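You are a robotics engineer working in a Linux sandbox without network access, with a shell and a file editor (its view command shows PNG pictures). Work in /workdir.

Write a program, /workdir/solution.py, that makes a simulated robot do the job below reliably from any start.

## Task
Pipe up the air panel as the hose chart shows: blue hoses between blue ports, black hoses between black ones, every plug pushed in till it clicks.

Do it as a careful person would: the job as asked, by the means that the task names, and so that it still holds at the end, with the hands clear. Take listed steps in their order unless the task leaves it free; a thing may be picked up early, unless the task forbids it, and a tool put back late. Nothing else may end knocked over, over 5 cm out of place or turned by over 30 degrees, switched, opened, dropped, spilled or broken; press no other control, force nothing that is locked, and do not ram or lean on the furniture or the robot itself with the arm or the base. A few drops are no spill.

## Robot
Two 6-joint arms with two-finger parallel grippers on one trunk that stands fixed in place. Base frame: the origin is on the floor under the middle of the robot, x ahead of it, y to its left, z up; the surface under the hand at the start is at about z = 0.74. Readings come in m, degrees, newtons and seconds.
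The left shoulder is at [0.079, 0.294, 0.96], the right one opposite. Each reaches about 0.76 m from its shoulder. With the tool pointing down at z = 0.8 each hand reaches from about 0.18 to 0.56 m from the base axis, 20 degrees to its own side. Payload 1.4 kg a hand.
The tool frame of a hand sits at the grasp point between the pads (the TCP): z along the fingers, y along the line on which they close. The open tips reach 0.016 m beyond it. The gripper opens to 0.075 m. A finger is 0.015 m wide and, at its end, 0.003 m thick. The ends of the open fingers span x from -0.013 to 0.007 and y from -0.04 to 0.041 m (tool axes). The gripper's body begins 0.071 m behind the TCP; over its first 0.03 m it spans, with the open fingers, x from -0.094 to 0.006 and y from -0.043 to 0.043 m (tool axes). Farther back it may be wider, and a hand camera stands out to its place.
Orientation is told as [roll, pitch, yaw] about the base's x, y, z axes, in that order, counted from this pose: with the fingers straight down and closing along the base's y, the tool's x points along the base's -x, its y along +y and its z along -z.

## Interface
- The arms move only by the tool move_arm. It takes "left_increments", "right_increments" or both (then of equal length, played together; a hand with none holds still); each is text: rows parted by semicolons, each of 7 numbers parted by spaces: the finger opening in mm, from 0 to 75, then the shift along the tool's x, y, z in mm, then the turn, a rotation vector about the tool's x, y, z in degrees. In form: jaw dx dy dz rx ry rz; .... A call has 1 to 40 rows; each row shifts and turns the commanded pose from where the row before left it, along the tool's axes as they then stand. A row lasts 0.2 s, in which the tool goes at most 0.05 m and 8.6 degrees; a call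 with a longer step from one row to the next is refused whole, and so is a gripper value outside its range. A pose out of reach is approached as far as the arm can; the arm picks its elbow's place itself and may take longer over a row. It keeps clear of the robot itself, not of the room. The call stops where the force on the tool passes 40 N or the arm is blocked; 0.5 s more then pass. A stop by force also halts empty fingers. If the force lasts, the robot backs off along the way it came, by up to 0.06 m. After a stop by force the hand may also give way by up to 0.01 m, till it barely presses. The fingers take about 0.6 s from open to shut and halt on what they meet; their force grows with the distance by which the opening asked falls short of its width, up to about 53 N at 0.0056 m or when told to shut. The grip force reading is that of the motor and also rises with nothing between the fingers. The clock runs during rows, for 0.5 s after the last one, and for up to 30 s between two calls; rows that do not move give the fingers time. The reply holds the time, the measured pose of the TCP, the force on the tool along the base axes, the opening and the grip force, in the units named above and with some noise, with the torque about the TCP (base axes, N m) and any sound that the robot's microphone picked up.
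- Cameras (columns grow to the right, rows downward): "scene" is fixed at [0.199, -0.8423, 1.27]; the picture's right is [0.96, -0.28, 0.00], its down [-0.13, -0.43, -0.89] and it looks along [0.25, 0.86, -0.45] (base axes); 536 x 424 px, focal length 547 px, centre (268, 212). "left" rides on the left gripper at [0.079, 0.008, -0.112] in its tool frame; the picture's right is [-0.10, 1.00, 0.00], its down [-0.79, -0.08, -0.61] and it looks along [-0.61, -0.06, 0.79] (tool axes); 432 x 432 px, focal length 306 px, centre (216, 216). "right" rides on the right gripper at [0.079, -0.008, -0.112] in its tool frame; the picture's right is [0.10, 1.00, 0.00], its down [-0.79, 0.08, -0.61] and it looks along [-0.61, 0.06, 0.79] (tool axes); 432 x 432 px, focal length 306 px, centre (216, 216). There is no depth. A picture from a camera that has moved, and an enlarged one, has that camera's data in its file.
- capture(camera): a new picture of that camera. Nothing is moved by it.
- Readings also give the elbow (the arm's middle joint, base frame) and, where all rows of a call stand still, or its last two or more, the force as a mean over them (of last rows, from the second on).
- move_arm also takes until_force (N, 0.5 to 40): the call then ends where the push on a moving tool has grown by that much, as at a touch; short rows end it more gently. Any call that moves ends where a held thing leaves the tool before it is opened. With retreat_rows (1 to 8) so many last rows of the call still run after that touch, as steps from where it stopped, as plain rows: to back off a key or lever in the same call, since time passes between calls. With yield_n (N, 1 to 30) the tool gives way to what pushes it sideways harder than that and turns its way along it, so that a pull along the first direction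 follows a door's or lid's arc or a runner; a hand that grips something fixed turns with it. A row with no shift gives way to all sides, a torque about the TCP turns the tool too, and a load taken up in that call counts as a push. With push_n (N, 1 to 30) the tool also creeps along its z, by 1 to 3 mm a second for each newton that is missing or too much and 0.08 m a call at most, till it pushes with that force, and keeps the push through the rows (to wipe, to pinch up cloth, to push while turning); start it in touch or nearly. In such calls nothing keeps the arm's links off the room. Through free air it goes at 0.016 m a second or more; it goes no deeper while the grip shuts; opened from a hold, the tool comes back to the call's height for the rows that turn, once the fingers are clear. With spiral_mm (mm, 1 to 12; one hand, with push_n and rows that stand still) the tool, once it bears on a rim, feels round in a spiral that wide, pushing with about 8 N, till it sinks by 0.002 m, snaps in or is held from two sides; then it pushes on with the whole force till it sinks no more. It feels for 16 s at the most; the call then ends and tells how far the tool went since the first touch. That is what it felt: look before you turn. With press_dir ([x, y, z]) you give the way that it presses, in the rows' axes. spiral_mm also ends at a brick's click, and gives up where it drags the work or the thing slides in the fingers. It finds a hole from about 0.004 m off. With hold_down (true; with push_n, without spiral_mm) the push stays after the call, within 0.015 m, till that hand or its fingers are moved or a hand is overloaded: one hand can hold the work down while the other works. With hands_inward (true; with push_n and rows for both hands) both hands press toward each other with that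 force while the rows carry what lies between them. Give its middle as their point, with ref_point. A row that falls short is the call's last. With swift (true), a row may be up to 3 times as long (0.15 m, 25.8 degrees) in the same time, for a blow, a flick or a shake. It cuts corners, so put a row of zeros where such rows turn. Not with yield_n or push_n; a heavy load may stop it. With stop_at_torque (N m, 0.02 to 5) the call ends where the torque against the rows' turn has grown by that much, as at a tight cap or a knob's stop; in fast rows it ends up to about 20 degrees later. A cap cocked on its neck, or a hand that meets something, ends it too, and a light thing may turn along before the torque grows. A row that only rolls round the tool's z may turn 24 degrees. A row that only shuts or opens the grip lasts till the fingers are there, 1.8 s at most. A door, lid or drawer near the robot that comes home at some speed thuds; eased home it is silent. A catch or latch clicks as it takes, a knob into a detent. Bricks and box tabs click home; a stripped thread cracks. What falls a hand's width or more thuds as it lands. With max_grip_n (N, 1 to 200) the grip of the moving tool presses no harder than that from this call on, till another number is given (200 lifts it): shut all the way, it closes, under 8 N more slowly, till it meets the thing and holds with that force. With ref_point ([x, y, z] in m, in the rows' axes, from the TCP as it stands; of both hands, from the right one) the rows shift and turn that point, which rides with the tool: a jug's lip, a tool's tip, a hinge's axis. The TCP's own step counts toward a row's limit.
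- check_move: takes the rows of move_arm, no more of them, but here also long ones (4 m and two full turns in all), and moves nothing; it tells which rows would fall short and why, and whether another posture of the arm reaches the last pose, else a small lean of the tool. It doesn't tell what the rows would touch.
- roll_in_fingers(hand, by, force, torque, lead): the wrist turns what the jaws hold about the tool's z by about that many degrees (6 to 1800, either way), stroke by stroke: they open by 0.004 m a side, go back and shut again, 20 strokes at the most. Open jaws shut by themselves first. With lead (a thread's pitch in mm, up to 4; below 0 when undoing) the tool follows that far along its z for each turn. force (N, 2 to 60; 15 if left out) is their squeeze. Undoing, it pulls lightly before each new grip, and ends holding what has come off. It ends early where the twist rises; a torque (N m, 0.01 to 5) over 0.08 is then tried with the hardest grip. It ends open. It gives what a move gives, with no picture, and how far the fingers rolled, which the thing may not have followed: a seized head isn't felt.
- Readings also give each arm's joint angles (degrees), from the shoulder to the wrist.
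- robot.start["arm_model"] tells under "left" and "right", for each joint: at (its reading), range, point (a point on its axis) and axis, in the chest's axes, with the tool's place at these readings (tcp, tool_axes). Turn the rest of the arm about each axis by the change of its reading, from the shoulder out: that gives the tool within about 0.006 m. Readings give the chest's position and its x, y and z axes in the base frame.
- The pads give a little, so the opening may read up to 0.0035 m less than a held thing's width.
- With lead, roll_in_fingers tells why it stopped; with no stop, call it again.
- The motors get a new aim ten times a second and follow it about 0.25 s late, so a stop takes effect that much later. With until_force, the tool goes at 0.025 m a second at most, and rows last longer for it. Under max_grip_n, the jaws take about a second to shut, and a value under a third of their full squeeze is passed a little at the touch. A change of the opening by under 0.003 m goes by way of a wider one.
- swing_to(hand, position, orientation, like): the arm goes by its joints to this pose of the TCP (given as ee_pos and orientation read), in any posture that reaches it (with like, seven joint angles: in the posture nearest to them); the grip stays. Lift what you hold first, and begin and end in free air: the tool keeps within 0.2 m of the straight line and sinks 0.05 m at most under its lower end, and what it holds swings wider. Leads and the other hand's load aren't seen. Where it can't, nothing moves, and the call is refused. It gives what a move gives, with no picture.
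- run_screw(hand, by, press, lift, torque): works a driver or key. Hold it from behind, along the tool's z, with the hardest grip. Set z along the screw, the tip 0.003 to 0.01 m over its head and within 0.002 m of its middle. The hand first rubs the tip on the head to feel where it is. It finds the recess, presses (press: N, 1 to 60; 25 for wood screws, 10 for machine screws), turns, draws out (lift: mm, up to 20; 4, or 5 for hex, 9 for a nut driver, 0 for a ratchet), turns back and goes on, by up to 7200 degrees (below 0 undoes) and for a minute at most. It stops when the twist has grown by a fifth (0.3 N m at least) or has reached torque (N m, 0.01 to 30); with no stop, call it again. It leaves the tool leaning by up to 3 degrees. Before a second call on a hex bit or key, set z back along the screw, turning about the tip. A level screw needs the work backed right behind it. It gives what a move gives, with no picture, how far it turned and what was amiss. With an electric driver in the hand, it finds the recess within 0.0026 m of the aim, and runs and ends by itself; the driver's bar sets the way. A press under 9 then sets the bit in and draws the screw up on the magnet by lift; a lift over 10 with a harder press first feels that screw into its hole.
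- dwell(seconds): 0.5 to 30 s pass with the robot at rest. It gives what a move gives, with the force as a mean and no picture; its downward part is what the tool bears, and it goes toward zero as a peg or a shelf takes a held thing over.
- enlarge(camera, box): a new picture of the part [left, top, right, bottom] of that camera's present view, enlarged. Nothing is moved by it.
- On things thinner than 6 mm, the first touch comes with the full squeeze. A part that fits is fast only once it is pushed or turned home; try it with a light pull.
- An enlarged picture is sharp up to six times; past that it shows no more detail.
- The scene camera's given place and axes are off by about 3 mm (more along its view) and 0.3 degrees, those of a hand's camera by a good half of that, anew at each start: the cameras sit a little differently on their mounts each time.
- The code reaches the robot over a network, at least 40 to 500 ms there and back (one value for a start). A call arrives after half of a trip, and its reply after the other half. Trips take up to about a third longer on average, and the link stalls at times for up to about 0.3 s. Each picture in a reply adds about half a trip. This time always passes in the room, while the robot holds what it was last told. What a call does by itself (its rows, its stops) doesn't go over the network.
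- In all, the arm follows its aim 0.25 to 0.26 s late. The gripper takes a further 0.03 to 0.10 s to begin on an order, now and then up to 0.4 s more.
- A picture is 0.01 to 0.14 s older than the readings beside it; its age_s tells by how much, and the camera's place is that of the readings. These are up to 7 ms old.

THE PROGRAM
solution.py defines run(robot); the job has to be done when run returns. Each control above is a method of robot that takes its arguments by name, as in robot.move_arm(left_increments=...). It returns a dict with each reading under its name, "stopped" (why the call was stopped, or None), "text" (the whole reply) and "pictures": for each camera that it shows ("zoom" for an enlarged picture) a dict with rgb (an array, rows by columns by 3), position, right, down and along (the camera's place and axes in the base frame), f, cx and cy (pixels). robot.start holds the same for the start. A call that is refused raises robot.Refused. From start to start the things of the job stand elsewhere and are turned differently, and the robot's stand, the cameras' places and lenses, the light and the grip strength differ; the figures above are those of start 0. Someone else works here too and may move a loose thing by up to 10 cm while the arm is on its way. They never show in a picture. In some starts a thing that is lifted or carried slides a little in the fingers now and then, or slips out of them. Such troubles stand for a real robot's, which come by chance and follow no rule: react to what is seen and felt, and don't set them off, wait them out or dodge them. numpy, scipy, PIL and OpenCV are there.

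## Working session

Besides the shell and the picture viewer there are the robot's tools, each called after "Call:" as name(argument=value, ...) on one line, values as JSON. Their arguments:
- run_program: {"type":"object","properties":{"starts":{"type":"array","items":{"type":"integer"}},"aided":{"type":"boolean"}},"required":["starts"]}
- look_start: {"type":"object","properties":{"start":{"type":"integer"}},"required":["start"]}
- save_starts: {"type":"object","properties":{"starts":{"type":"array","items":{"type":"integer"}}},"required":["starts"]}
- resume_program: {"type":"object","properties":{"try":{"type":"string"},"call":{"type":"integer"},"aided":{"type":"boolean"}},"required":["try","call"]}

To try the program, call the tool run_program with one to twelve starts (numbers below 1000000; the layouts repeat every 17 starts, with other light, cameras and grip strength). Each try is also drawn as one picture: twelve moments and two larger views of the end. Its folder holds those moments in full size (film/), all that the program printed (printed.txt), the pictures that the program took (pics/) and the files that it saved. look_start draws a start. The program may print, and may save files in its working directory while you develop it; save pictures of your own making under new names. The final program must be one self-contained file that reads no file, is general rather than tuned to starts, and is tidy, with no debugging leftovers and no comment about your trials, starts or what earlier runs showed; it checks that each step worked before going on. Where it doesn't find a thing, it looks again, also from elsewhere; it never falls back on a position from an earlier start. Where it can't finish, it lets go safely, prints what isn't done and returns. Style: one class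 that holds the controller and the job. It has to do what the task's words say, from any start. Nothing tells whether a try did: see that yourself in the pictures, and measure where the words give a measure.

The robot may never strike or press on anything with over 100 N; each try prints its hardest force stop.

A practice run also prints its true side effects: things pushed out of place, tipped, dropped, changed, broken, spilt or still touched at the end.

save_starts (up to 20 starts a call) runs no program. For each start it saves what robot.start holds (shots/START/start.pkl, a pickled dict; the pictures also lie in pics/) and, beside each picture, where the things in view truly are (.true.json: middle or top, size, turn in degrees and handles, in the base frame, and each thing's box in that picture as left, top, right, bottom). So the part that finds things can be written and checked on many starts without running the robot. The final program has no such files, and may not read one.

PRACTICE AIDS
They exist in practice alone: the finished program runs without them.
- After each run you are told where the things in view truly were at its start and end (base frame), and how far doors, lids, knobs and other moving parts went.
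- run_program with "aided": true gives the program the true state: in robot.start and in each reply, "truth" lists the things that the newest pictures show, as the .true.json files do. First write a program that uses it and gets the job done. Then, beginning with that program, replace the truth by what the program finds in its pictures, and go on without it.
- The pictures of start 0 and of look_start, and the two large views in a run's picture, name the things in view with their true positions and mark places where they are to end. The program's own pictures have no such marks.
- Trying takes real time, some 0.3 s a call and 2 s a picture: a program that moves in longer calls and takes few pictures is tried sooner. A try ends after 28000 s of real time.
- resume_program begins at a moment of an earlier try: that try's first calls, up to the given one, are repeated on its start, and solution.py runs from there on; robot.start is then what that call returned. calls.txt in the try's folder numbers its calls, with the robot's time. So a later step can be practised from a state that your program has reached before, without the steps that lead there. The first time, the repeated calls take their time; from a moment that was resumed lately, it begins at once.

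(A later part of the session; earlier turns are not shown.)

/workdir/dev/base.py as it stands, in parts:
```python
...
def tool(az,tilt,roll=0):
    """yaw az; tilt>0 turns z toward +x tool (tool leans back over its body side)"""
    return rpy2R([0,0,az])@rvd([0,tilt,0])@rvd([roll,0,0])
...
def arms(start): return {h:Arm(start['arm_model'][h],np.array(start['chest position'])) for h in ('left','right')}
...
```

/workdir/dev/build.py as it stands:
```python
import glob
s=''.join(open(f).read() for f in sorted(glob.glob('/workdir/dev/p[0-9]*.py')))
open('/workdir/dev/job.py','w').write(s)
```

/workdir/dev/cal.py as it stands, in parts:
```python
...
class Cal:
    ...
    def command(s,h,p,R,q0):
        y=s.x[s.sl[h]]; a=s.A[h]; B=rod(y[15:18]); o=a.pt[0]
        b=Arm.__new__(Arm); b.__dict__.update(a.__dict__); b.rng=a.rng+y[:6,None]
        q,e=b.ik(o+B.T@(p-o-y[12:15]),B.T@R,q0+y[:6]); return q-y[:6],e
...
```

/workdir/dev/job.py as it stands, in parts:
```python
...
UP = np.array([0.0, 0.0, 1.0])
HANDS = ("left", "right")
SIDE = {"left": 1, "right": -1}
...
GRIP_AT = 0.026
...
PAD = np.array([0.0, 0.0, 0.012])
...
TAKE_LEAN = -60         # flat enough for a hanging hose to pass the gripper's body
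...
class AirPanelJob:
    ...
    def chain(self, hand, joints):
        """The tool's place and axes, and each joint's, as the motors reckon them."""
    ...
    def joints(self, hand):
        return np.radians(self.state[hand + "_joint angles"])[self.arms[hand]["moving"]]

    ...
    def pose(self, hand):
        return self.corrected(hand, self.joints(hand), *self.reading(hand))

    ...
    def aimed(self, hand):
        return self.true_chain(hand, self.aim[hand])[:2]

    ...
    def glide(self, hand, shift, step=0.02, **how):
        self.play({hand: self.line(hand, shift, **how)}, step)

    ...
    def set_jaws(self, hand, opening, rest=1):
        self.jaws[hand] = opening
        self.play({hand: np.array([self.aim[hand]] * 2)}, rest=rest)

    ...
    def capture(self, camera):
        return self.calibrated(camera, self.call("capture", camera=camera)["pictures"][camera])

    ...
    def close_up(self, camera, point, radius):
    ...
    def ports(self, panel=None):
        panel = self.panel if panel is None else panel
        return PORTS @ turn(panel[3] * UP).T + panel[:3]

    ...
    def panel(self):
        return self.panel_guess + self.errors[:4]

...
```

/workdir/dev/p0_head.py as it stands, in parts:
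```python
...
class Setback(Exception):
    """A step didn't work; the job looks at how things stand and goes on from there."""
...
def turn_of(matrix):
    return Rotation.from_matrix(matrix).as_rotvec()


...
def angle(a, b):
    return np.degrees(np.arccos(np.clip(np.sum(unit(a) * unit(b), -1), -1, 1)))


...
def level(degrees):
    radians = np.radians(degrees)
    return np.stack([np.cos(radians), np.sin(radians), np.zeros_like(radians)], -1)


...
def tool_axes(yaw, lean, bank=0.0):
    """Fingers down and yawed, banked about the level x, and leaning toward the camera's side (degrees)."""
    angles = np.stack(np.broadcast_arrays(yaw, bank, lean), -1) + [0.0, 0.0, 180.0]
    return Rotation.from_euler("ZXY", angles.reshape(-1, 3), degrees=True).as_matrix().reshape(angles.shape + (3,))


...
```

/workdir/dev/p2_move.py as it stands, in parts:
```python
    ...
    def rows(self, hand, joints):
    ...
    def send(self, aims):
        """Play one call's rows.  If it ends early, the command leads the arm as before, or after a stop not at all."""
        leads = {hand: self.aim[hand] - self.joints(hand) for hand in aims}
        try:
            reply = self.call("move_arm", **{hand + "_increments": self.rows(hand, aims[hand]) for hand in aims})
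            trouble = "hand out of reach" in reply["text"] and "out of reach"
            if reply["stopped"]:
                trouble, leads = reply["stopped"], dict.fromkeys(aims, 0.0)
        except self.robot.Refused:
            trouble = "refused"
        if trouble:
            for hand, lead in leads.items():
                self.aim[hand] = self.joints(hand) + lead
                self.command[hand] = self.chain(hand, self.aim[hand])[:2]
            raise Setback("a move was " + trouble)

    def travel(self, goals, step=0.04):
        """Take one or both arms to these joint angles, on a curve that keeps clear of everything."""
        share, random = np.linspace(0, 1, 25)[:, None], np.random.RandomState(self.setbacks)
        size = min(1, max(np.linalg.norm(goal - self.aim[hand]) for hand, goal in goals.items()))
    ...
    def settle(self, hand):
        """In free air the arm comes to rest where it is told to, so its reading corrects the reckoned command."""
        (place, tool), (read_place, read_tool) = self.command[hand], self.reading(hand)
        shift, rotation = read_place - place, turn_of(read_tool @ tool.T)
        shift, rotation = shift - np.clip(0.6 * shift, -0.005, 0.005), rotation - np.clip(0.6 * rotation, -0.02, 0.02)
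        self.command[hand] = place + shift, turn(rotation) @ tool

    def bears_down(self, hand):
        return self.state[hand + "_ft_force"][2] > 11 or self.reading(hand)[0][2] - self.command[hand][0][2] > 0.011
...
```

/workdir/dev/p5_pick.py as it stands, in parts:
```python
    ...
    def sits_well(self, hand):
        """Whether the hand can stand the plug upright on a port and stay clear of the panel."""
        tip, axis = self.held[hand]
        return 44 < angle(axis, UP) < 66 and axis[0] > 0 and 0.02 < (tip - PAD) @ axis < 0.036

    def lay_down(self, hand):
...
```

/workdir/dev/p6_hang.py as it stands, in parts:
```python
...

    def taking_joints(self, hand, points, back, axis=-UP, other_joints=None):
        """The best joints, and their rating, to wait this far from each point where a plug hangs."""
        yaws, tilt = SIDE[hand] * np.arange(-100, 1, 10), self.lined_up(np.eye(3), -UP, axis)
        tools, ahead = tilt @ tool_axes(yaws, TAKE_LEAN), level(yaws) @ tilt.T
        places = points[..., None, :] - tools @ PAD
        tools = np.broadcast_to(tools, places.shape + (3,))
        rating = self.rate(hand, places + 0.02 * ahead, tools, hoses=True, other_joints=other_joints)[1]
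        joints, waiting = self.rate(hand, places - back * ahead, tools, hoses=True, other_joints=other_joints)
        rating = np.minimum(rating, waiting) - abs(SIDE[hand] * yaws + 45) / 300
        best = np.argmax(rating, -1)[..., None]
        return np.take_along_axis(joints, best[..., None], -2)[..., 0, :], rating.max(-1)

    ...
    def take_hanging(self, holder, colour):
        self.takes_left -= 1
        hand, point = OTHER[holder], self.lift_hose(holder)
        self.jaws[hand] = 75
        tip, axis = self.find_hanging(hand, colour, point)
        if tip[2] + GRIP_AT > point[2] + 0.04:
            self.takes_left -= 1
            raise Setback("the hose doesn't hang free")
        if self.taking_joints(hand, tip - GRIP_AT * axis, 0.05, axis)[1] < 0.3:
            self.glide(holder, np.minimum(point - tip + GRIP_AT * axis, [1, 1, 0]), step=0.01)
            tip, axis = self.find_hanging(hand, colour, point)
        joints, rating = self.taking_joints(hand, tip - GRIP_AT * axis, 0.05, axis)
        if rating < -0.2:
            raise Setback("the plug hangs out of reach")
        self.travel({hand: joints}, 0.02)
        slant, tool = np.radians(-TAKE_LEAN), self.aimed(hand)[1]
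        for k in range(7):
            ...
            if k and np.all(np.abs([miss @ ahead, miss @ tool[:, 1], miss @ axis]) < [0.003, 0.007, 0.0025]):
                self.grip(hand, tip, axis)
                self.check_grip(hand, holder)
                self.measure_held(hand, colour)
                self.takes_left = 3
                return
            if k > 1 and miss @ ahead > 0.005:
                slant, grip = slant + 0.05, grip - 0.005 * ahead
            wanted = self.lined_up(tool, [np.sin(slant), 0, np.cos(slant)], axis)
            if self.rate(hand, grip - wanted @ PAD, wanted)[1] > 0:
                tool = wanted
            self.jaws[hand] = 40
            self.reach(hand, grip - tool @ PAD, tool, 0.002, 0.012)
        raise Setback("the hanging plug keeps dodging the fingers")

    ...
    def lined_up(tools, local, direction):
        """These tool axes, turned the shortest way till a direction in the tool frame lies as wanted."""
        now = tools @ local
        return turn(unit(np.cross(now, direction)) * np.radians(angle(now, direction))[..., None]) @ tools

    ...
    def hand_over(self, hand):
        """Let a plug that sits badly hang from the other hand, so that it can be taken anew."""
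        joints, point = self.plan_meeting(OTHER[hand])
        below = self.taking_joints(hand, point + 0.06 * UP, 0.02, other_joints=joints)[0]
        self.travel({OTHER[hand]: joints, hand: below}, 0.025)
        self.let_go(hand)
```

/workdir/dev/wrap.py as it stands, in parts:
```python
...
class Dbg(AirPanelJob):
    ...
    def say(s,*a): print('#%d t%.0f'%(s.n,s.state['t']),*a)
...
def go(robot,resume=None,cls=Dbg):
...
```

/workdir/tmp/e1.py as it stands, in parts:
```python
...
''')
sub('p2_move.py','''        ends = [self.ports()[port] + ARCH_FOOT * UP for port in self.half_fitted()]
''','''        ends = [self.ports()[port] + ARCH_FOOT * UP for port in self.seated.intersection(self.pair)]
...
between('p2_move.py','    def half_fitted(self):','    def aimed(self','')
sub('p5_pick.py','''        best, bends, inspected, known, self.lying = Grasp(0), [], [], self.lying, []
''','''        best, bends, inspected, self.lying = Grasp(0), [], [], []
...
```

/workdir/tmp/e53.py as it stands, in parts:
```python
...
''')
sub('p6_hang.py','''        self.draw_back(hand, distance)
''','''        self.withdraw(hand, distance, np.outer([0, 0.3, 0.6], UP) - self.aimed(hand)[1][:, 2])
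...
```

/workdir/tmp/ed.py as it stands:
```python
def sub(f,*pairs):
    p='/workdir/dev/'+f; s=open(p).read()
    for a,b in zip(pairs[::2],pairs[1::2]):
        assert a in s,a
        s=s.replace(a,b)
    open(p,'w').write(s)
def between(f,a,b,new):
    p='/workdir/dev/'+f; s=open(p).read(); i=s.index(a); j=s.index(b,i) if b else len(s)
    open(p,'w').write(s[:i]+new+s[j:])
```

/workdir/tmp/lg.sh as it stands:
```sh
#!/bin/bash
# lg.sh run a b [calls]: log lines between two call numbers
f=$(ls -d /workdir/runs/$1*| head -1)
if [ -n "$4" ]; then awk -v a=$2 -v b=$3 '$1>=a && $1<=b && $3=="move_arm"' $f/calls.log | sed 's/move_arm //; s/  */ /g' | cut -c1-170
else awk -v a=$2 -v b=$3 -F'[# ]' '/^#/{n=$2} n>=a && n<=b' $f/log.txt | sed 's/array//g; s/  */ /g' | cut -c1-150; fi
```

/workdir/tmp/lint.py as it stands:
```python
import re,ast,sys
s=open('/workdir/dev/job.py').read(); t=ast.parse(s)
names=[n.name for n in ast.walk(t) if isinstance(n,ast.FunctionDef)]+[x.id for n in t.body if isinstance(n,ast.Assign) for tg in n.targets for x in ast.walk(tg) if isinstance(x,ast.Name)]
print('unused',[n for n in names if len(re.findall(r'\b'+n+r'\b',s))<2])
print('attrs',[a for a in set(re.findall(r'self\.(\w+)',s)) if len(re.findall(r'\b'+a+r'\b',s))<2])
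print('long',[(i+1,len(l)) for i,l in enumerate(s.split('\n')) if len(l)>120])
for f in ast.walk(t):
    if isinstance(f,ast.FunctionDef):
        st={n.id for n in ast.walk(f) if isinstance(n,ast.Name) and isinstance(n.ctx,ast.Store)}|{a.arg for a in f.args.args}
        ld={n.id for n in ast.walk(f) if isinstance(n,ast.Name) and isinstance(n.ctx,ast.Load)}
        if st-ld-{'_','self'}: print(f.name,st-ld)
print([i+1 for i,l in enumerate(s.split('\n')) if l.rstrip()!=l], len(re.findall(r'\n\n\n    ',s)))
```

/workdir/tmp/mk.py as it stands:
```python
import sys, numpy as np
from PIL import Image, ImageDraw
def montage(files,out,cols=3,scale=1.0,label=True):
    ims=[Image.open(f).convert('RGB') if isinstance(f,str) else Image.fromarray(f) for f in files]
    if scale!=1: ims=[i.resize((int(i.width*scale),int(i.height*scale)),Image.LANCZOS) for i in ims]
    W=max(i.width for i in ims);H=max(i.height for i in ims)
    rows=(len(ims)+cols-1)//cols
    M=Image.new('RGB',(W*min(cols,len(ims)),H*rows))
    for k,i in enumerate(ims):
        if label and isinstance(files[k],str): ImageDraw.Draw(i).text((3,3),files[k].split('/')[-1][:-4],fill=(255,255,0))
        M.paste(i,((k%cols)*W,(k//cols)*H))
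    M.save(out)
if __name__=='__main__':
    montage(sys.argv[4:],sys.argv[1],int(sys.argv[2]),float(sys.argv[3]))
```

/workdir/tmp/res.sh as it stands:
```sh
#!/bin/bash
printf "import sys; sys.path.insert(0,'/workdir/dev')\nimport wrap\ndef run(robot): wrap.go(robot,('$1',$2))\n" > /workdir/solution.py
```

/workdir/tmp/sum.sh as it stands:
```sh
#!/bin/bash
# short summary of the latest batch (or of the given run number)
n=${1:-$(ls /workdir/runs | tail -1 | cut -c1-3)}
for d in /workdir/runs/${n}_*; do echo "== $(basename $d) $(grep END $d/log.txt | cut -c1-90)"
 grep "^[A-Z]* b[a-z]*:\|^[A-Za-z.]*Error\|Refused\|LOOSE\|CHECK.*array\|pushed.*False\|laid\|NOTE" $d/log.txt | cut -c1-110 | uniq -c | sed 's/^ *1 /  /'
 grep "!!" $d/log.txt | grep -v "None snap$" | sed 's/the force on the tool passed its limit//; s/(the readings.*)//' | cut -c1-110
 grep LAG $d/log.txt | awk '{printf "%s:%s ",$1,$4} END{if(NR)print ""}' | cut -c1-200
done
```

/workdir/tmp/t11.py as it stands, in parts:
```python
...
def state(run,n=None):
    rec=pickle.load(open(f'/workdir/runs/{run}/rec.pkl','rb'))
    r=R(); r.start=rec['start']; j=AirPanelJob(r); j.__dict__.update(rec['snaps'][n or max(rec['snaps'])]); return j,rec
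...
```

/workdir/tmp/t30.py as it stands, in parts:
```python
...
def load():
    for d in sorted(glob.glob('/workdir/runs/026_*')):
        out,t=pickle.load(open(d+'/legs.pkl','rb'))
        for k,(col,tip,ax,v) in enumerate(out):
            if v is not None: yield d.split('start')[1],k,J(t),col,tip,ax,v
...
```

Call:
resume_program(try="040_start3416", call=259, aided=true)

```text
start 3416: the program ran to its end; ended at 485 s after 4 calls; force stops 0; side effects: blue hose b is still touched; black hose is still touched; blue hose is still touched; picture: runs/041_start3416/film.png
truly, at the start (base frame, m): blue air hose middle [0.223, 0.271, 0.743]; blue hose plug middle [0.252, 0.164, 0.746], turned -159.0 degrees; blue hose plug middle [0.288, 0.181, 0.746], turned -157.0 degrees; black air hose middle [0.29, -0.417, 0.743]; black hose plug middle [0.271, -0.308, 0.746], turned 1.0 degrees; black hose plug middle [0.311, -0.308, 0.746], turned 3.0 degrees; blue air hose middle [0.343, 0.266, 0.743]; blue hose plug middle [0.369, 0.158, 0.746], turned -161.0 degrees; blue hose plug middle [0.406, 0.174, 0.746], turned -158.0 degrees; black air hose middle [0.361, -0.419, 0.743]; black hose plug middle [0.347, -0.309, 0.746], turned 5.0 degrees; black hose plug middle [0.387, -0.312, 0.746], turned -3.0 degrees; blue air hose middle [0.482, 0.258, 0.743]; blue hose plug middle [0.482, 0.147, 0.746], turned -174.0 degrees; blue hose plug middle [0.522, 0.154, 0.746], turned -172.0 degrees; black air hose middle [0.432, -0.396, 0.743]
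truly, at the end (base frame, m): blue air hose middle [0.223, 0.271, 0.743]; blue hose plug middle [0.252, 0.164, 0.746], turned -159.0 degrees; blue hose plug middle [0.288, 0.181, 0.746], turned -157.0 degrees; black air hose middle [0.293, -0.417, 0.743]; black hose plug middle [0.271, -0.308, 0.747], turned 0.0 degrees; black hose plug middle [0.311, -0.308, 0.746], turned -178.0 degrees; blue air hose middle [0.343, 0.266, 0.743]; blue hose plug middle [0.369, 0.158, 0.746], turned -161.0 degrees; blue hose plug middle [0.406, 0.174, 0.746], turned -158.0 degrees; black air hose middle [0.397, -0.089, 0.887]; black hose plug middle [0.475, -0.07, 0.807], turned 54.0 degrees; black hose plug middle [0.35, -0.019, 0.807], turned 59.0 degrees; blue air hose middle [0.376, -0.007, 0.932]; blue hose plug middle [0.35, 0.015, 0.808], turned -89.0 degrees; blue hose plug middle [0.431, -0.071, 0.868], turned 139.0 degrees; black hose plug middle [0.496, -0.307, 0.746], turned -25.0 degrees
```

```bash
cd /workdir; cat runs/041_start3416/log.txt | cut -c1-400; python3 - <<'E'
import pickle,sys,numpy as np
sys.path.insert(0,'tmp')
from mk import montage
rec=pickle.load(open('runs/041_start3416/rec.pkl','rb'))
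montage([np.ascontiguousarray(p['rgb'][::-1,::-1] if c!='scene' else p['rgb']) for n,c,p,q,t in rec['V']],'tmp/a.png',3)
E
```

```text
#242 t485   !! move_arm stopped in row 3 (left hand): the held thing left the tool; the commanded pose is now the measured one None
Traceback (most recent call last):
  File "/workdir/dev/wrap.py", line 92, in go
    try: j.run()
         ~~~~~^^
  File "solution.py", line 12, in run
    s.set_jaws('left',j,rest=3); s.say(j,s.state['left_width'],s.state['left_grip_force']); s.close_up('scene',c,.09); s.capture('left')
    ~~~~~~~~~~^^^^^^^^^^^^^^^^^
  File "/workdir/dev/job.py", line 502, in set_jaws
    self.play({hand: np.array([self.aim[hand]] * 2)}, rest=rest)
    ~~~~~~~~~^^^^^^^^^^^^^^^^^^^^^^^^^^^^^^^^^^^^^^^^^^^^^^^^^^^
  File "/workdir/dev/job.py", line 386, in play
    self.send({hand: path[first:first + 40] for hand, path in paths.items()})
    ~~~~~~~~~^^^^^^^^^^^^^^^^^^^^^^^^^^^^^^^^^^^^^^^^^^^^^^^^^^^^^^^^^^^^^^^^
  File "/workdir/dev/job.py", line 402, in send
    raise Setback("a move was " + trouble)
job.Setback: a move was stopped in row 3 (left hand): the held thing left the tool; the commanded pose is now the measured one
#242 t485 END seated [0, 1, 9]
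```

View /workdir/tmp/a.png

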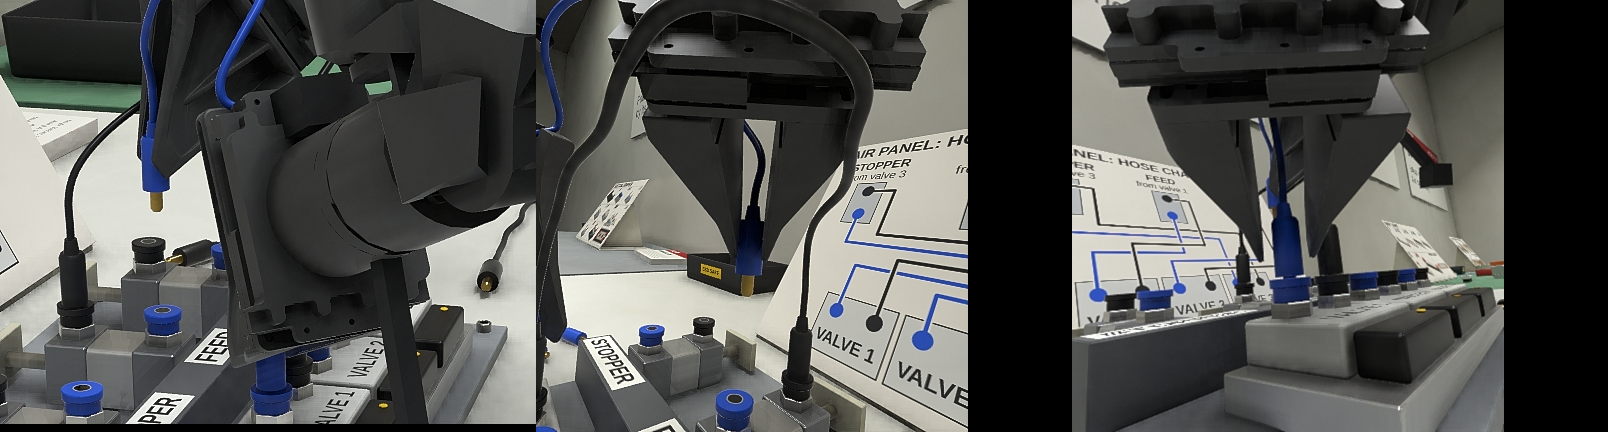

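```bash
cd /workdir; cat > solution.py <<'E'
import sys; sys.path.insert(0,'/workdir/dev')
import wrap
from wrap import *
class X(Dbg):
    def run(s):
        for h in HANDS:
            s.aim[h]=s.joints(h); s.command[h]=s.chain(h,s.aim[h])[:2]
        s.held['left']=None; s.jaws['left']=28; s.seated.add(0)
        c=s.ports()[0]+.1*UP
        try: s.set_jaws('left',16,rest=3)
        except Setback as e: print(e)
        s.set_jaws('left',16,rest=3)
        s.close_up('scene',c,.09)
        for k in range(4):
            s.glide('left',-.012*s.aimed('left')[1][:,2],.01); s.say(s.state['left_width'],s.state['left_ft_force']); s.close_up('scene',c,.09)
        s.set_jaws('left',28,rest=3); s.say(s.state['left_width']); s.close_up('scene',c,.09)
def run(robot): wrap.go(robot,('040_start3416',238),X)
E
```

```text
(no output)
```

Call:
resume_program(try="040_start3416", call=259, aided=true)

```text
start 3416: the program ran to its end; ended at 496 s after 13 calls; force stops 0; side effects: blue hose b is still touched; black hose is still touched; blue hose is still touched; picture: runs/042_start3416/film.png
truly, at the start (base frame, m): blue air hose middle [0.223, 0.271, 0.743]; blue hose plug middle [0.252, 0.164, 0.746], turned -159.0 degrees; blue hose plug middle [0.288, 0.181, 0.746], turned -157.0 degrees; black air hose middle [0.29, -0.417, 0.743]; black hose plug middle [0.271, -0.308, 0.746], turned 1.0 degrees; black hose plug middle [0.311, -0.308, 0.746], turned 3.0 degrees; blue air hose middle [0.343, 0.266, 0.743]; blue hose plug middle [0.369, 0.158, 0.746], turned -161.0 degrees; blue hose plug middle [0.406, 0.174, 0.746], turned -158.0 degrees; black air hose middle [0.361, -0.419, 0.743]; black hose plug middle [0.347, -0.309,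 0.746], turned 5.0 degrees; black hose plug middle [0.387, -0.312, 0.746], turned -3.0 degrees; blue air hose middle [0.482, 0.258, 0.743]; blue hose plug middle [0.482, 0.147, 0.746], turned -174.0 degrees; blue hose plug middle [0.522, 0.154, 0.746], turned -172.0 degrees; black air hose middle [0.432, -0.396, 0.743]
truly, at the end (base frame, m): blue air hose middle [0.223, 0.271, 0.743]; blue hose plug middle [0.252, 0.164, 0.746], turned -159.0 degrees; blue hose plug middle [0.288, 0.181, 0.746], turned -157.0 degrees; black air hose middle [0.293, -0.417, 0.743]; black hose plug middle [0.271, -0.308, 0.747], turned 0.0 degrees; black hose plug middle [0.311, -0.308, 0.746], turned -178.0 degrees; blue air hose middle [0.343, 0.266, 0.743]; blue hose plug middle [0.369, 0.158, 0.746], turned -161.0 degrees; blue hose plug middle [0.406, 0.174, 0.746], turned -158.0 degrees; black air hose middle [0.397, -0.089, 0.887]; black hose plug middle [0.475, -0.07, 0.807], turned 54.0 degrees; black hose plug middle [0.35, -0.019, 0.807], turned 59.0 degrees; blue air hose middle [0.362, 0.015, 0.921]; blue hose plug middle [0.348, 0.019, 0.81], turned -89.0 degrees; blue hose plug middle [0.431, -0.071, 0.868], turned 139.0 degrees; black air hose middle [0.432, -0.396, 0.743]
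```

```bash
cd /workdir; cat runs/042_start3416/log.txt | cut -c1-300; python3 - <<'E'
import pickle,sys,numpy as np
sys.path.insert(0,'tmp')
from mk import montage
rec=pickle.load(open('runs/042_start3416/rec.pkl','rb'))
montage([np.ascontiguousarray(p['rgb'][::-1,::-1] if c!='scene' else p['rgb']) for n,c,p,q,t in rec['V']],'tmp/a.png',3)
E
```

```text
#242 t488 0.0183 [1.8, -3.6, -8.5]
#244 t490 0.0183 [3.6, -4.1, -11.1]
#246 t492 LAG 26 ['run', 'glide', 'play'] ('left', 'aim', array([ 43.,  14., 160., -60.,  84.,  -3.]), 'is', array([ 43.,  15., 160., -56.,  85.,  -3.]))
#246 t492 0.0183 [4.8, -7.4, -12.9]
#248 t493 LAG 36 ['run', 'glide', 'play'] ('left', 'aim', array([ 43.,  11., 162., -59.,  84.,  -3.]), 'is', array([ 43.,  12., 162., -53.,  84.,  -3.]))
#248 t493 0.0183 [8.7, -13.6, -20.7]
#250 t495 LAG 36 ['run', 'set_jaws', 'play'] ('left', 'aim', array([ 43.,  11., 162., -59.,  84.,  -3.]), 'is', array([ 43.,  12., 162., -53.,  83.,  -3.]))
#250 t495 0.03
#251 t495 END seated [0, 1, 9]
```

View /workdir/tmp/a.png

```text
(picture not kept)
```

```bash
cd /workdir; cat > tmp/e3.py <<'E'
import sys; sys.path.insert(0,'/workdir/tmp')
from ed import *
sub('p2_move.py','''        """Play one call's rows.  If it ends early, the command leads the arm as before, or after a stop not at all."""''',
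'''        """Play one call's rows.  If it ends early, the command leads the arm as before; a stop resets both arms."""''',
'''dict.fromkeys(aims, 0.0)''','''dict.fromkeys(HANDS, 0.0)''',
'''            for hand, lead in leads.items():
                self.aim[hand] = self.joints(hand) + lead
                self.command[hand] = self.chain(hand, self.aim[hand])[:2]
            raise Setback("a move was " + trouble)
''','''            for hand, lead in leads.items():
                self.reckon_anew(hand, lead)
            raise Setback("a move was " + trouble)

    def reckon_anew(self, hand, lead=0.0):
        self.aim[hand] = self.joints(hand) + lead
        self.command[hand] = self.chain(hand, self.aim[hand])[:2]
''','''        shift, rotation = read_place - place, turn_of(read_tool @ tool.T)
''','''        shift, rotation = read_place - place, turn_of(read_tool @ tool.T)
        if np.linalg.norm(shift) > 0.03:
            self.reckon_anew(hand)
            raise Setback(f"the {hand} hand didn't get to where it was sent")
''')
sub('p5_pick.py','''        """Whether the hand can stand the plug upright on a port and stay clear of the panel."""
        tip, axis = self.held[hand]
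        return 44 < angle(axis, UP) < 66 and axis[0] > 0 and 0.02 < (tip - PAD) @ axis < 0.036
''','''        """Whether the hand can stand the plug upright on a port, clear of the panel and with the hose free."""
        tip, axis = self.held[hand]
        out, deep = (tip - PAD) @ axis, np.cross(axis, tip - PAD)[1]
        return 44 < angle(axis, UP) < 66 and axis[0] > 0 and 0.02 < out < 0.036 and deep < 0.007
''')
sub('p6_hang.py','''hand: below}, 0.025)
''','''hand: below}, 0.025)
        self.set_jaws(hand, 75, rest=4)
''')
E
python3 tmp/e3.py; python3 dev/build.py; python3 tmp/lint.py; grep -h " held .* True" runs/03[0-8]*/log.txt | grep -o "off -[5-9][0-9.]*\|off -1[0-9][0-9.]*" | sort | uniq -c | sort -k3 -n | head; tmp/res.sh 040_start3416 238
```

```text
unused ['__init__']
attrs []
long []
[] 0
      1 off -14.9
      1 off -14.4
      1 off -14.2
      1 off -13.7
      1 off -13.5
      3 off -13.4
      1 off -12.3
      1 off -12.0
      1 off -11.9
      1 off -11.1
```

Call:
resume_program(try="040_start3416", call=238, aided=true)

```text
start 3416: the program ran to its end; ended at 634 s after 91 calls; force stops 5, the hardest at 51 N; side effects: blue hose is still touched; picture: runs/043_start3416/film.png
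truly, at the start (base frame, m): blue air hose middle [0.223, 0.271, 0.743]; blue hose plug middle [0.252, 0.164, 0.746], turned -159.0 degrees; blue hose plug middle [0.288, 0.181, 0.746], turned -157.0 degrees; black air hose middle [0.29, -0.417, 0.743]; black hose plug middle [0.271, -0.308, 0.746], turned 1.0 degrees; black hose plug middle [0.311, -0.308, 0.746], turned 3.0 degrees; blue air hose middle [0.343, 0.266, 0.743]; blue hose plug middle [0.369, 0.158, 0.746], turned -161.0 degrees; blue hose plug middle [0.406, 0.174, 0.746], turned -158.0 degrees; black air hose middle [0.361, -0.419, 0.743]; black hose plug middle [0.347, -0.309, 0.746], turned 5.0 degrees; black hose plug middle [0.387, -0.312, 0.746], turned -3.0 degrees; blue air hose middle [0.482, 0.258, 0.743]; blue hose plug middle [0.482, 0.147, 0.746], turned -174.0 degrees; blue hose plug middle [0.522, 0.154, 0.746], turned -172.0 degrees; black air hose middle [0.432, -0.396, 0.743]
truly, at the end (base frame, m): blue air hose middle [0.223, 0.271, 0.743]; blue hose plug middle [0.252, 0.164, 0.746], turned -159.0 degrees; blue hose plug middle [0.288, 0.181, 0.746], turned -157.0 degrees; black air hose middle [0.293, -0.417, 0.743]; black hose plug middle [0.271, -0.308, 0.747], turned 0.0 degrees; black hose plug middle [0.311, -0.308, 0.746], turned -178.0 degrees; blue air hose middle [0.343, 0.266, 0.743]; blue hose plug middle [0.369, 0.158, 0.746], turned -161.0 degrees; blue hose plug middle [0.406, 0.174, 0.746], turned -158.0 degrees; black air hose middle [0.404, -0.071, 0.906]; black hose plug middle [0.475, -0.07, 0.807], turned 54.0 degrees; black hose plug middle [0.35, -0.02, 0.807], turned 59.0 degrees; blue air hose middle [0.378, 0.369, 1.029]; blue hose plug middle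 [0.354, 0.373, 1.005], turned -13.0 degrees; blue hose plug middle [0.394, 0.346, 0.88], turned 35.0 degrees; black air hose middle [0.432, -0.396, 0.743]
```

```bash
cd /workdir; tmp/sum.sh 043 | head -30;  tmp/lg.sh 043_start3416 0 300 | cut -c1-170 | grep -v " port " | head -40
```

```text
== 043_start3416 #329 t634 END seated [0, 1, 9]
  FEED blue: a move was stopped in row 6 (left hand): the force on the tool passed its limit at 51 N (the readin
  FEED blue: a move was stopped in row 3 (left hand): the force on the tool passed its limit at 40 N (the readin
  FEED blue: a move was stopped in row 11 (left hand): the force on the tool passed its limit at 44 N (the readi
  FEED blue: a move was stopped in row 7 (right hand): the force on the tool passed its limit at 42 N (the readi
  FEED blue: a move was stopped in row 14 (left hand): the force on the tool passed its limit at 40 N (the readi
      7 FEED blue: the left hand didn't get to where it was sent
#280 t530   !! move_arm stopped in row 6 (left hand):  at 51 N ; the commanded pose is now the measured one No
#282 t537   !! move_arm stopped in row 3 (left hand):  at 40 N ; the commanded pose is now the measured one po
#291 t552   !! move_arm stopped in row 11 (left hand):  at 44 N ; the commanded pose is now the measured one N
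#295 t559   !! move_arm stopped in row 7 (right hand):  at 42 N ; the commanded pose is now the measured one N
#304 t573   !! move_arm stopped in row 14 (left hand):  at 40 N ; the commanded pose is now the measured one N
#323 t620   !! move_arm None thud
#280:71 #291:105 #295:72 #296:29 #304:62 #307:47 #308:142 #312:47 #313:112 #317:48 #318:103 #322:47 #325:43 
#238 t442 STEP (0, 8) held ['left', 'right'] seated [1, 9]
#238 t442 meeting [ 0.307 -0.281 0.899] holder [ 0.308 -0.328 1.263] yaw -0 bend 81
#242 t452 STEP (0, 8) held ['right'] seated [1, 9]
#242 t452 meeting [ 0.307 -0.281 0.899] holder [ 0.308 -0.328 1.263] yaw -0 bend 81
#246 t463 hanging c [ 0.305 -0.3 0.909] err [-2.5 -6.6 0.1] tilt 12/14 moved [ 2.6 -17.2 14.2]
#250 t469 hanging c [ 0.31 -0.281 0.894] err [-2.6 -6.3 -0.5] tilt 14/15 moved [ 8.3 2.8 -1.2]
#253 t481 hanging c [ 0.31 -0.278 0.892] err [-3.2 -3.5 -0.6] tilt 15/15 moved [-0.9 4.7 -1. ]
#256 t485 hanging c [ 0.31 -0.277 0.893] err [-3.8 -2.9 0.2] tilt 15/15 moved [0.4 0.9 0.8]
#257 t487 grip left c [ 0.31 -0.277 0.893] err [-1.8 -5.9 0.2] tilt 15/17 w 0.0121
#258 t487 held left True 0 tip [25.5 -0.1 24.5] ang 29.7 side -0.0 out 28.3 off -1.8 c [ 0.31 -0.276 0.891] err [-2.4 -5.4 -1.8] tilt 15/17
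#258 t487 STEP (0, 8) held ['left', 'right'] seated [1, 9]
#261 t499 held left True 1 tip [25.5 -0.3 21.8] ang 28.8 side 0.0 out 27.1 off -3.7 c [0.351 0.026 1.021] err [-2.6 -5.1 0. ] tilt 3/5
#262 t499 held right True 2 tip [20.1 0.8 27.7] ang 36.3 side -0.0 out 25.5 off 0.7 c [ 0.412 -0.058 1.03 ] err [ 1.6 -5. -3.5] tilt 2/3
#263 t503 at ports {'left': 0, 'right': 8} {'left': -54, 'right': 47}
#264 t503 held left True 2 tip [25.4 0.2 21.2] ang 27.6 side 0.0 out 26.8 off -3.6 c [0.354 0.022 0.865] err [-4.5 -3.8 -1.1] tilt 4/4
#268 t508 held left True 3 tip [26.1 0. 21.1] ang 27.3 side 0.0 out 27.3 off -3.9 c [0.347 0.013 0.836] err [-4.6 -3.4 -0.4] tilt 0/0
#272 t512 held left True 4 tip [26.3 -0.1 20.4] ang 27.0 side 0.0 out 27.3 off -4.4 c [0.344 0.014 0.826] err [-6.1 -3.4 -0.4] tilt 0/0
#276 t519 !! move_arm None snap
#278 t521 pushed left True calls 6 gap [0.7 0.7 8. ] true miss (ahead,left) [-1.4 0.2] tilt 0
#280 t530 LAG 71 ['withdraw', 'glide', 'play'] ('left', 'aim', ([ 35., -15., 165., -30., 69., -12.]), 'is', ([ 39., 10., 159., -42., 76., -7.]))
#280 t530 !! move_arm stopped in row 6 (left hand): the force on the tool passed its limit at 51 N (the readings are from after the stop); the command
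FEED blue: a move was stopped in row 6 (left hand): the force on the tool passed its limit at 51 N (the readings are from after the stop); the command
#282 t537 !! move_arm stopped in row 3 (left hand): the force on the tool passed its limit at 40 N (the readings are from after the stop); the command
FEED blue: a move was stopped in row 3 (left hand): the force on the tool passed its limit at 40 N (the readings are from after the stop); the command
#282 t537 STEP (0, 8) held ['right'] seated [0, 1, 9]
#291 t552 LAG 105 ['park', 'travel', 'play'] ('left', 'aim', ([-15., -8., 98., 75., 84., -16.]), 'is', ([ 0., -2., 96., 77., 69., -28.]))
#291 t552 !! move_arm stopped in row 11 (left hand): the force on the tool passed its limit at 44 N (the readings are from after the stop); the comman
FEED blue: a move was stopped in row 11 (left hand): the force on the tool passed its limit at 44 N (the readings are from after the stop); the comman
#295 t559 LAG 72 ['park', 'travel', 'play'] ('left', 'aim', ([-15., -8., 98., 75., 84., -16.]), 'is', ([-12., -7., 97., 85., 65., -30.]))
#295 t559 !! move_arm stopped in row 7 (right hand): the force on the tool passed its limit at 42 N (the readings are from after the stop); the comman
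FEED blue: a move was stopped in row 7 (right hand): the force on the tool passed its limit at 42 N (the readings are from after the stop); the comman
#295 t559 STEP (0, 8) held ['right'] seated [0, 1, 9]
#296 t562 LAG 29 ['look_at', 'travel', 'play'] ('left', 'aim', ([ 51., -20., 135., 23., 92., 3.]), 'is', ([ 47., -17., 135., 23., 92., 1.]))
```

```bash
cd /workdir; cat > solution.py <<'E'
import sys; sys.path.insert(0,'/workdir/dev')
import wrap
from wrap import *
class X(Dbg):
    def run(s):
        for h in HANDS:
            s.aim[h]=s.joints(h); s.command[h]=s.chain(h,s.aim[h])[:2]
        s.jaws['left']=40
        p,T=s.pose('left'); s.say(p,T.round(2),s.pose('right')[0])
        c=p+.05*UP
        s.close_up('scene',c+.12*UP,.22); s.close_up('scene',c,.085); s.capture('left')
        s.set_jaws('left',0,rest=4)
        s.close_up('scene',c+.12*UP,.22); s.close_up('scene',c,.085); s.capture('left')
def run(robot): wrap.go(robot,('043_start3416',242),X)
E
cat > tmp/m.py <<'E'
import pickle,sys,glob,numpy as np
sys.path.insert(0,'/workdir/tmp')
from mk import montage
rec=pickle.load(open(glob.glob('/workdir/runs/%s*'%sys.argv[1])[0]+'/rec.pkl','rb'))
montage([np.ascontiguousarray(p['rgb'][::-1,::-1] if c!='scene' else p['rgb']) for n,c,p,q,t in rec['V']][:9],'/workdir/tmp/a.png',3)
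E
```

```text
(no output)
```

Call:
resume_program(try="043_start3416", call=256, aided=true)

```text
start 3416: the program ran to its end; ended at 489 s after 7 calls; force stops 0; side effects: blue hose a is still touched; blue hose b is still touched; blue hose is still touched; picture: runs/044_start3416/film.png
truly, at the start (base frame, m): blue air hose middle [0.223, 0.271, 0.743]; blue hose plug middle [0.252, 0.164, 0.746], turned -159.0 degrees; blue hose plug middle [0.288, 0.181, 0.746], turned -157.0 degrees; black air hose middle [0.29, -0.417, 0.743]; black hose plug middle [0.271, -0.308, 0.746], turned 1.0 degrees; black hose plug middle [0.311, -0.308, 0.746], turned 3.0 degrees; blue air hose middle [0.343, 0.266, 0.743]; blue hose plug middle [0.369, 0.158, 0.746], turned -161.0 degrees; blue hose plug middle [0.406, 0.174, 0.746], turned -158.0 degrees; black air hose middle [0.361, -0.419, 0.743]; black hose plug middle [0.347, -0.309, 0.746], turned 5.0 degrees; black hose plug middle [0.387, -0.312, 0.746], turned -3.0 degrees; blue air hose middle [0.482, 0.258, 0.743]; blue hose plug middle [0.482, 0.147, 0.746], turned -174.0 degrees; blue hose plug middle [0.522, 0.154, 0.746], turned -172.0 degrees; black air hose middle [0.432, -0.396, 0.743]
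truly, at the end (base frame, m): blue air hose middle [0.223, 0.271, 0.743]; blue hose plug middle [0.252, 0.164, 0.746], turned -159.0 degrees; blue hose plug middle [0.288, 0.181, 0.746], turned -157.0 degrees; black air hose middle [0.293, -0.417, 0.743]; black hose plug middle [0.271, -0.308, 0.747], turned 0.0 degrees; black hose plug middle [0.311, -0.308, 0.746], turned -178.0 degrees; blue air hose middle [0.343, 0.266, 0.743]; blue hose plug middle [0.369, 0.158, 0.746], turned -161.0 degrees; blue hose plug middle [0.406, 0.174, 0.746], turned -158.0 degrees; black air hose middle [0.406, -0.067, 0.907]; black hose plug middle [0.475, -0.07, 0.807], turned 54.0 degrees; black hose plug middle [0.35, -0.019, 0.807], turned 59.0 degrees; blue air hose middle [0.302, -0.277, 1.087]; blue hose plug middle [0.312, -0.27, 0.894], turned -122.0 degrees; blue hose plug middle [0.322, -0.314, 1.25], turned -110.0 degrees; black air hose middle [0.432, -0.396, 0.743]
```

```bash
cd /workdir; cat runs/044*/log.txt | cut -c1-300; python3 tmp/m.py 044
```

```text
#242 t485 [ 0.3061 -0.27    0.9044] [[ 0.07  0.96  0.26]
 [ 0.64  0.16 -0.75]
 [-0.77  0.22 -0.6 ]] [ 0.3105 -0.3119  1.248 ]
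#249 t488 END seated [1, 9]
```

View /workdir/tmp/a.png

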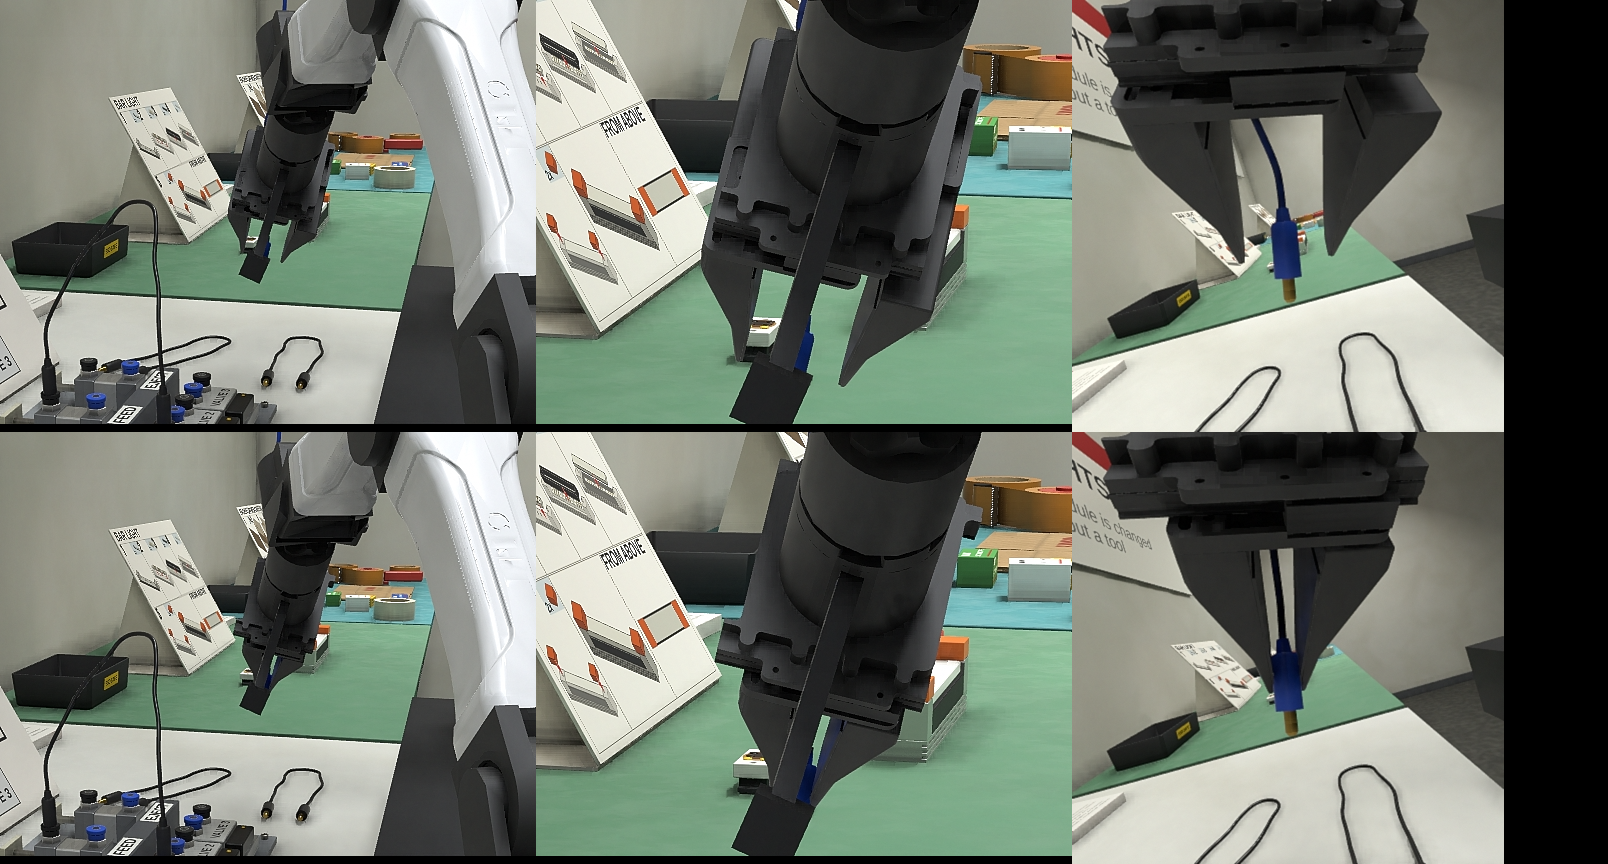

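```bash
cd /workdir; cat > tmp/e4.py <<'E'
import sys; sys.path.insert(0,'/workdir/tmp')
from ed import *
sub('p5_pick.py','''on a port, clear of the panel and with the hose free."""
        tip, axis = self.held[hand]
        out, deep = (tip - PAD) @ axis, np.cross(axis, tip - PAD)[1]
        return 44 < angle(axis, UP) < 66 and axis[0] > 0 and 0.02 < out < 0.036 and deep < 0.007
''','''on a port and stay clear of the panel."""
        tip, axis = self.held[hand]
        return 44 < angle(axis, UP) < 66 and axis[0] > 0 and 0.02 < (tip - PAD) @ axis < 0.036
''')
sub('p6_hang.py','''points, back, axis=-UP, other_joints=None):''','''points, back, other_joints=None):''',
'''        yaws, tilt = SIDE[hand] * np.arange(-100, 1, 10), self.lined_up(np.eye(3), -UP, axis)
        tools, ahead = tilt @ tool_axes(yaws, TAKE_LEAN), level(yaws) @ tilt.T
''','''        yaws = SIDE[hand] * np.arange(-100, 1, 10)
        tools, ahead = tool_axes(yaws, TAKE_LEAN), level(yaws)
''','''tip - GRIP_AT * axis, 0.05, axis)''','''tip - GRIP_AT * axis, 0.05)''',
'''            wanted = self.lined_up(tool, [np.sin(slant), 0, np.cos(slant)], axis)
''','''            # The jaws stay level: in a banked hand the hose can slip behind a finger's slide.
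            wanted = self.lined_up(tool, [np.sin(slant), 0, np.cos(slant)], axis - (axis @ tool[:, 1]) * tool[:, 1])
''')
E
python3 tmp/e4.py; python3 dev/build.py; python3 tmp/lint.py; tmp/res.sh 043_start3416 242
```

```text
unused ['__init__']
attrs []
long []
[] 0
```

Call:
resume_program(try="043_start3416", call=242, aided=true)

```text
start 3416: the program ran to its end; ended at 1147 s after 438 calls; force stops 9, the hardest at 54 N; side effects: none; picture: runs/045_start3416/film.png
truly, at the start (base frame, m): blue air hose middle [0.223, 0.271, 0.743]; blue hose plug middle [0.252, 0.164, 0.746], turned -159.0 degrees; blue hose plug middle [0.288, 0.181, 0.746], turned -157.0 degrees; black air hose middle [0.29, -0.417, 0.743]; black hose plug middle [0.271, -0.308, 0.746], turned 1.0 degrees; black hose plug middle [0.311, -0.308, 0.746], turned 3.0 degrees; blue air hose middle [0.343, 0.266, 0.743]; blue hose plug middle [0.369, 0.158, 0.746], turned -161.0 degrees; blue hose plug middle [0.406, 0.174, 0.746], turned -158.0 degrees; black air hose middle [0.361, -0.419, 0.743]; black hose plug middle [0.347, -0.309, 0.746], turned 5.0 degrees; black hose plug middle [0.387, -0.312, 0.746], turned -3.0 degrees; blue air hose middle [0.482, 0.258, 0.743]; blue hose plug middle [0.482, 0.147, 0.746], turned -174.0 degrees; blue hose plug middle [0.522, 0.154, 0.746], turned -172.0 degrees; black air hose middle [0.432, -0.396, 0.743]
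truly, at the end (base frame, m): blue air hose middle [0.223, 0.271, 0.743]; blue hose plug middle [0.252, 0.164, 0.746], turned -159.0 degrees; blue hose plug middle [0.288, 0.181, 0.746], turned -157.0 degrees; black air hose middle [0.293, -0.417, 0.743]; black hose plug middle [0.271, -0.308, 0.747], turned 0.0 degrees; black hose plug middle [0.311, -0.308, 0.746], turned -178.0 degrees; blue air hose middle [0.343, 0.266, 0.743]; blue hose plug middle [0.369, 0.158, 0.746], turned -161.0 degrees; blue hose plug middle [0.406, 0.174, 0.746], turned -158.0 degrees; black air hose middle [0.415, -0.187, 0.773]; black hose plug middle [0.475, -0.071, 0.808], turned 79.0 degrees; black hose plug middle [0.262, -0.205, 0.748], turned -124.0 degrees; blue air hose middle [0.43, 0.011, 0.882]; blue hose plug middle [0.35, 0.015, 0.807], turned -112.0 degrees; blue hose plug middle [0.43, -0.07, 0.807], turned 140.0 degrees; black air hose middle [0.415, -0.075, 0.881]
```

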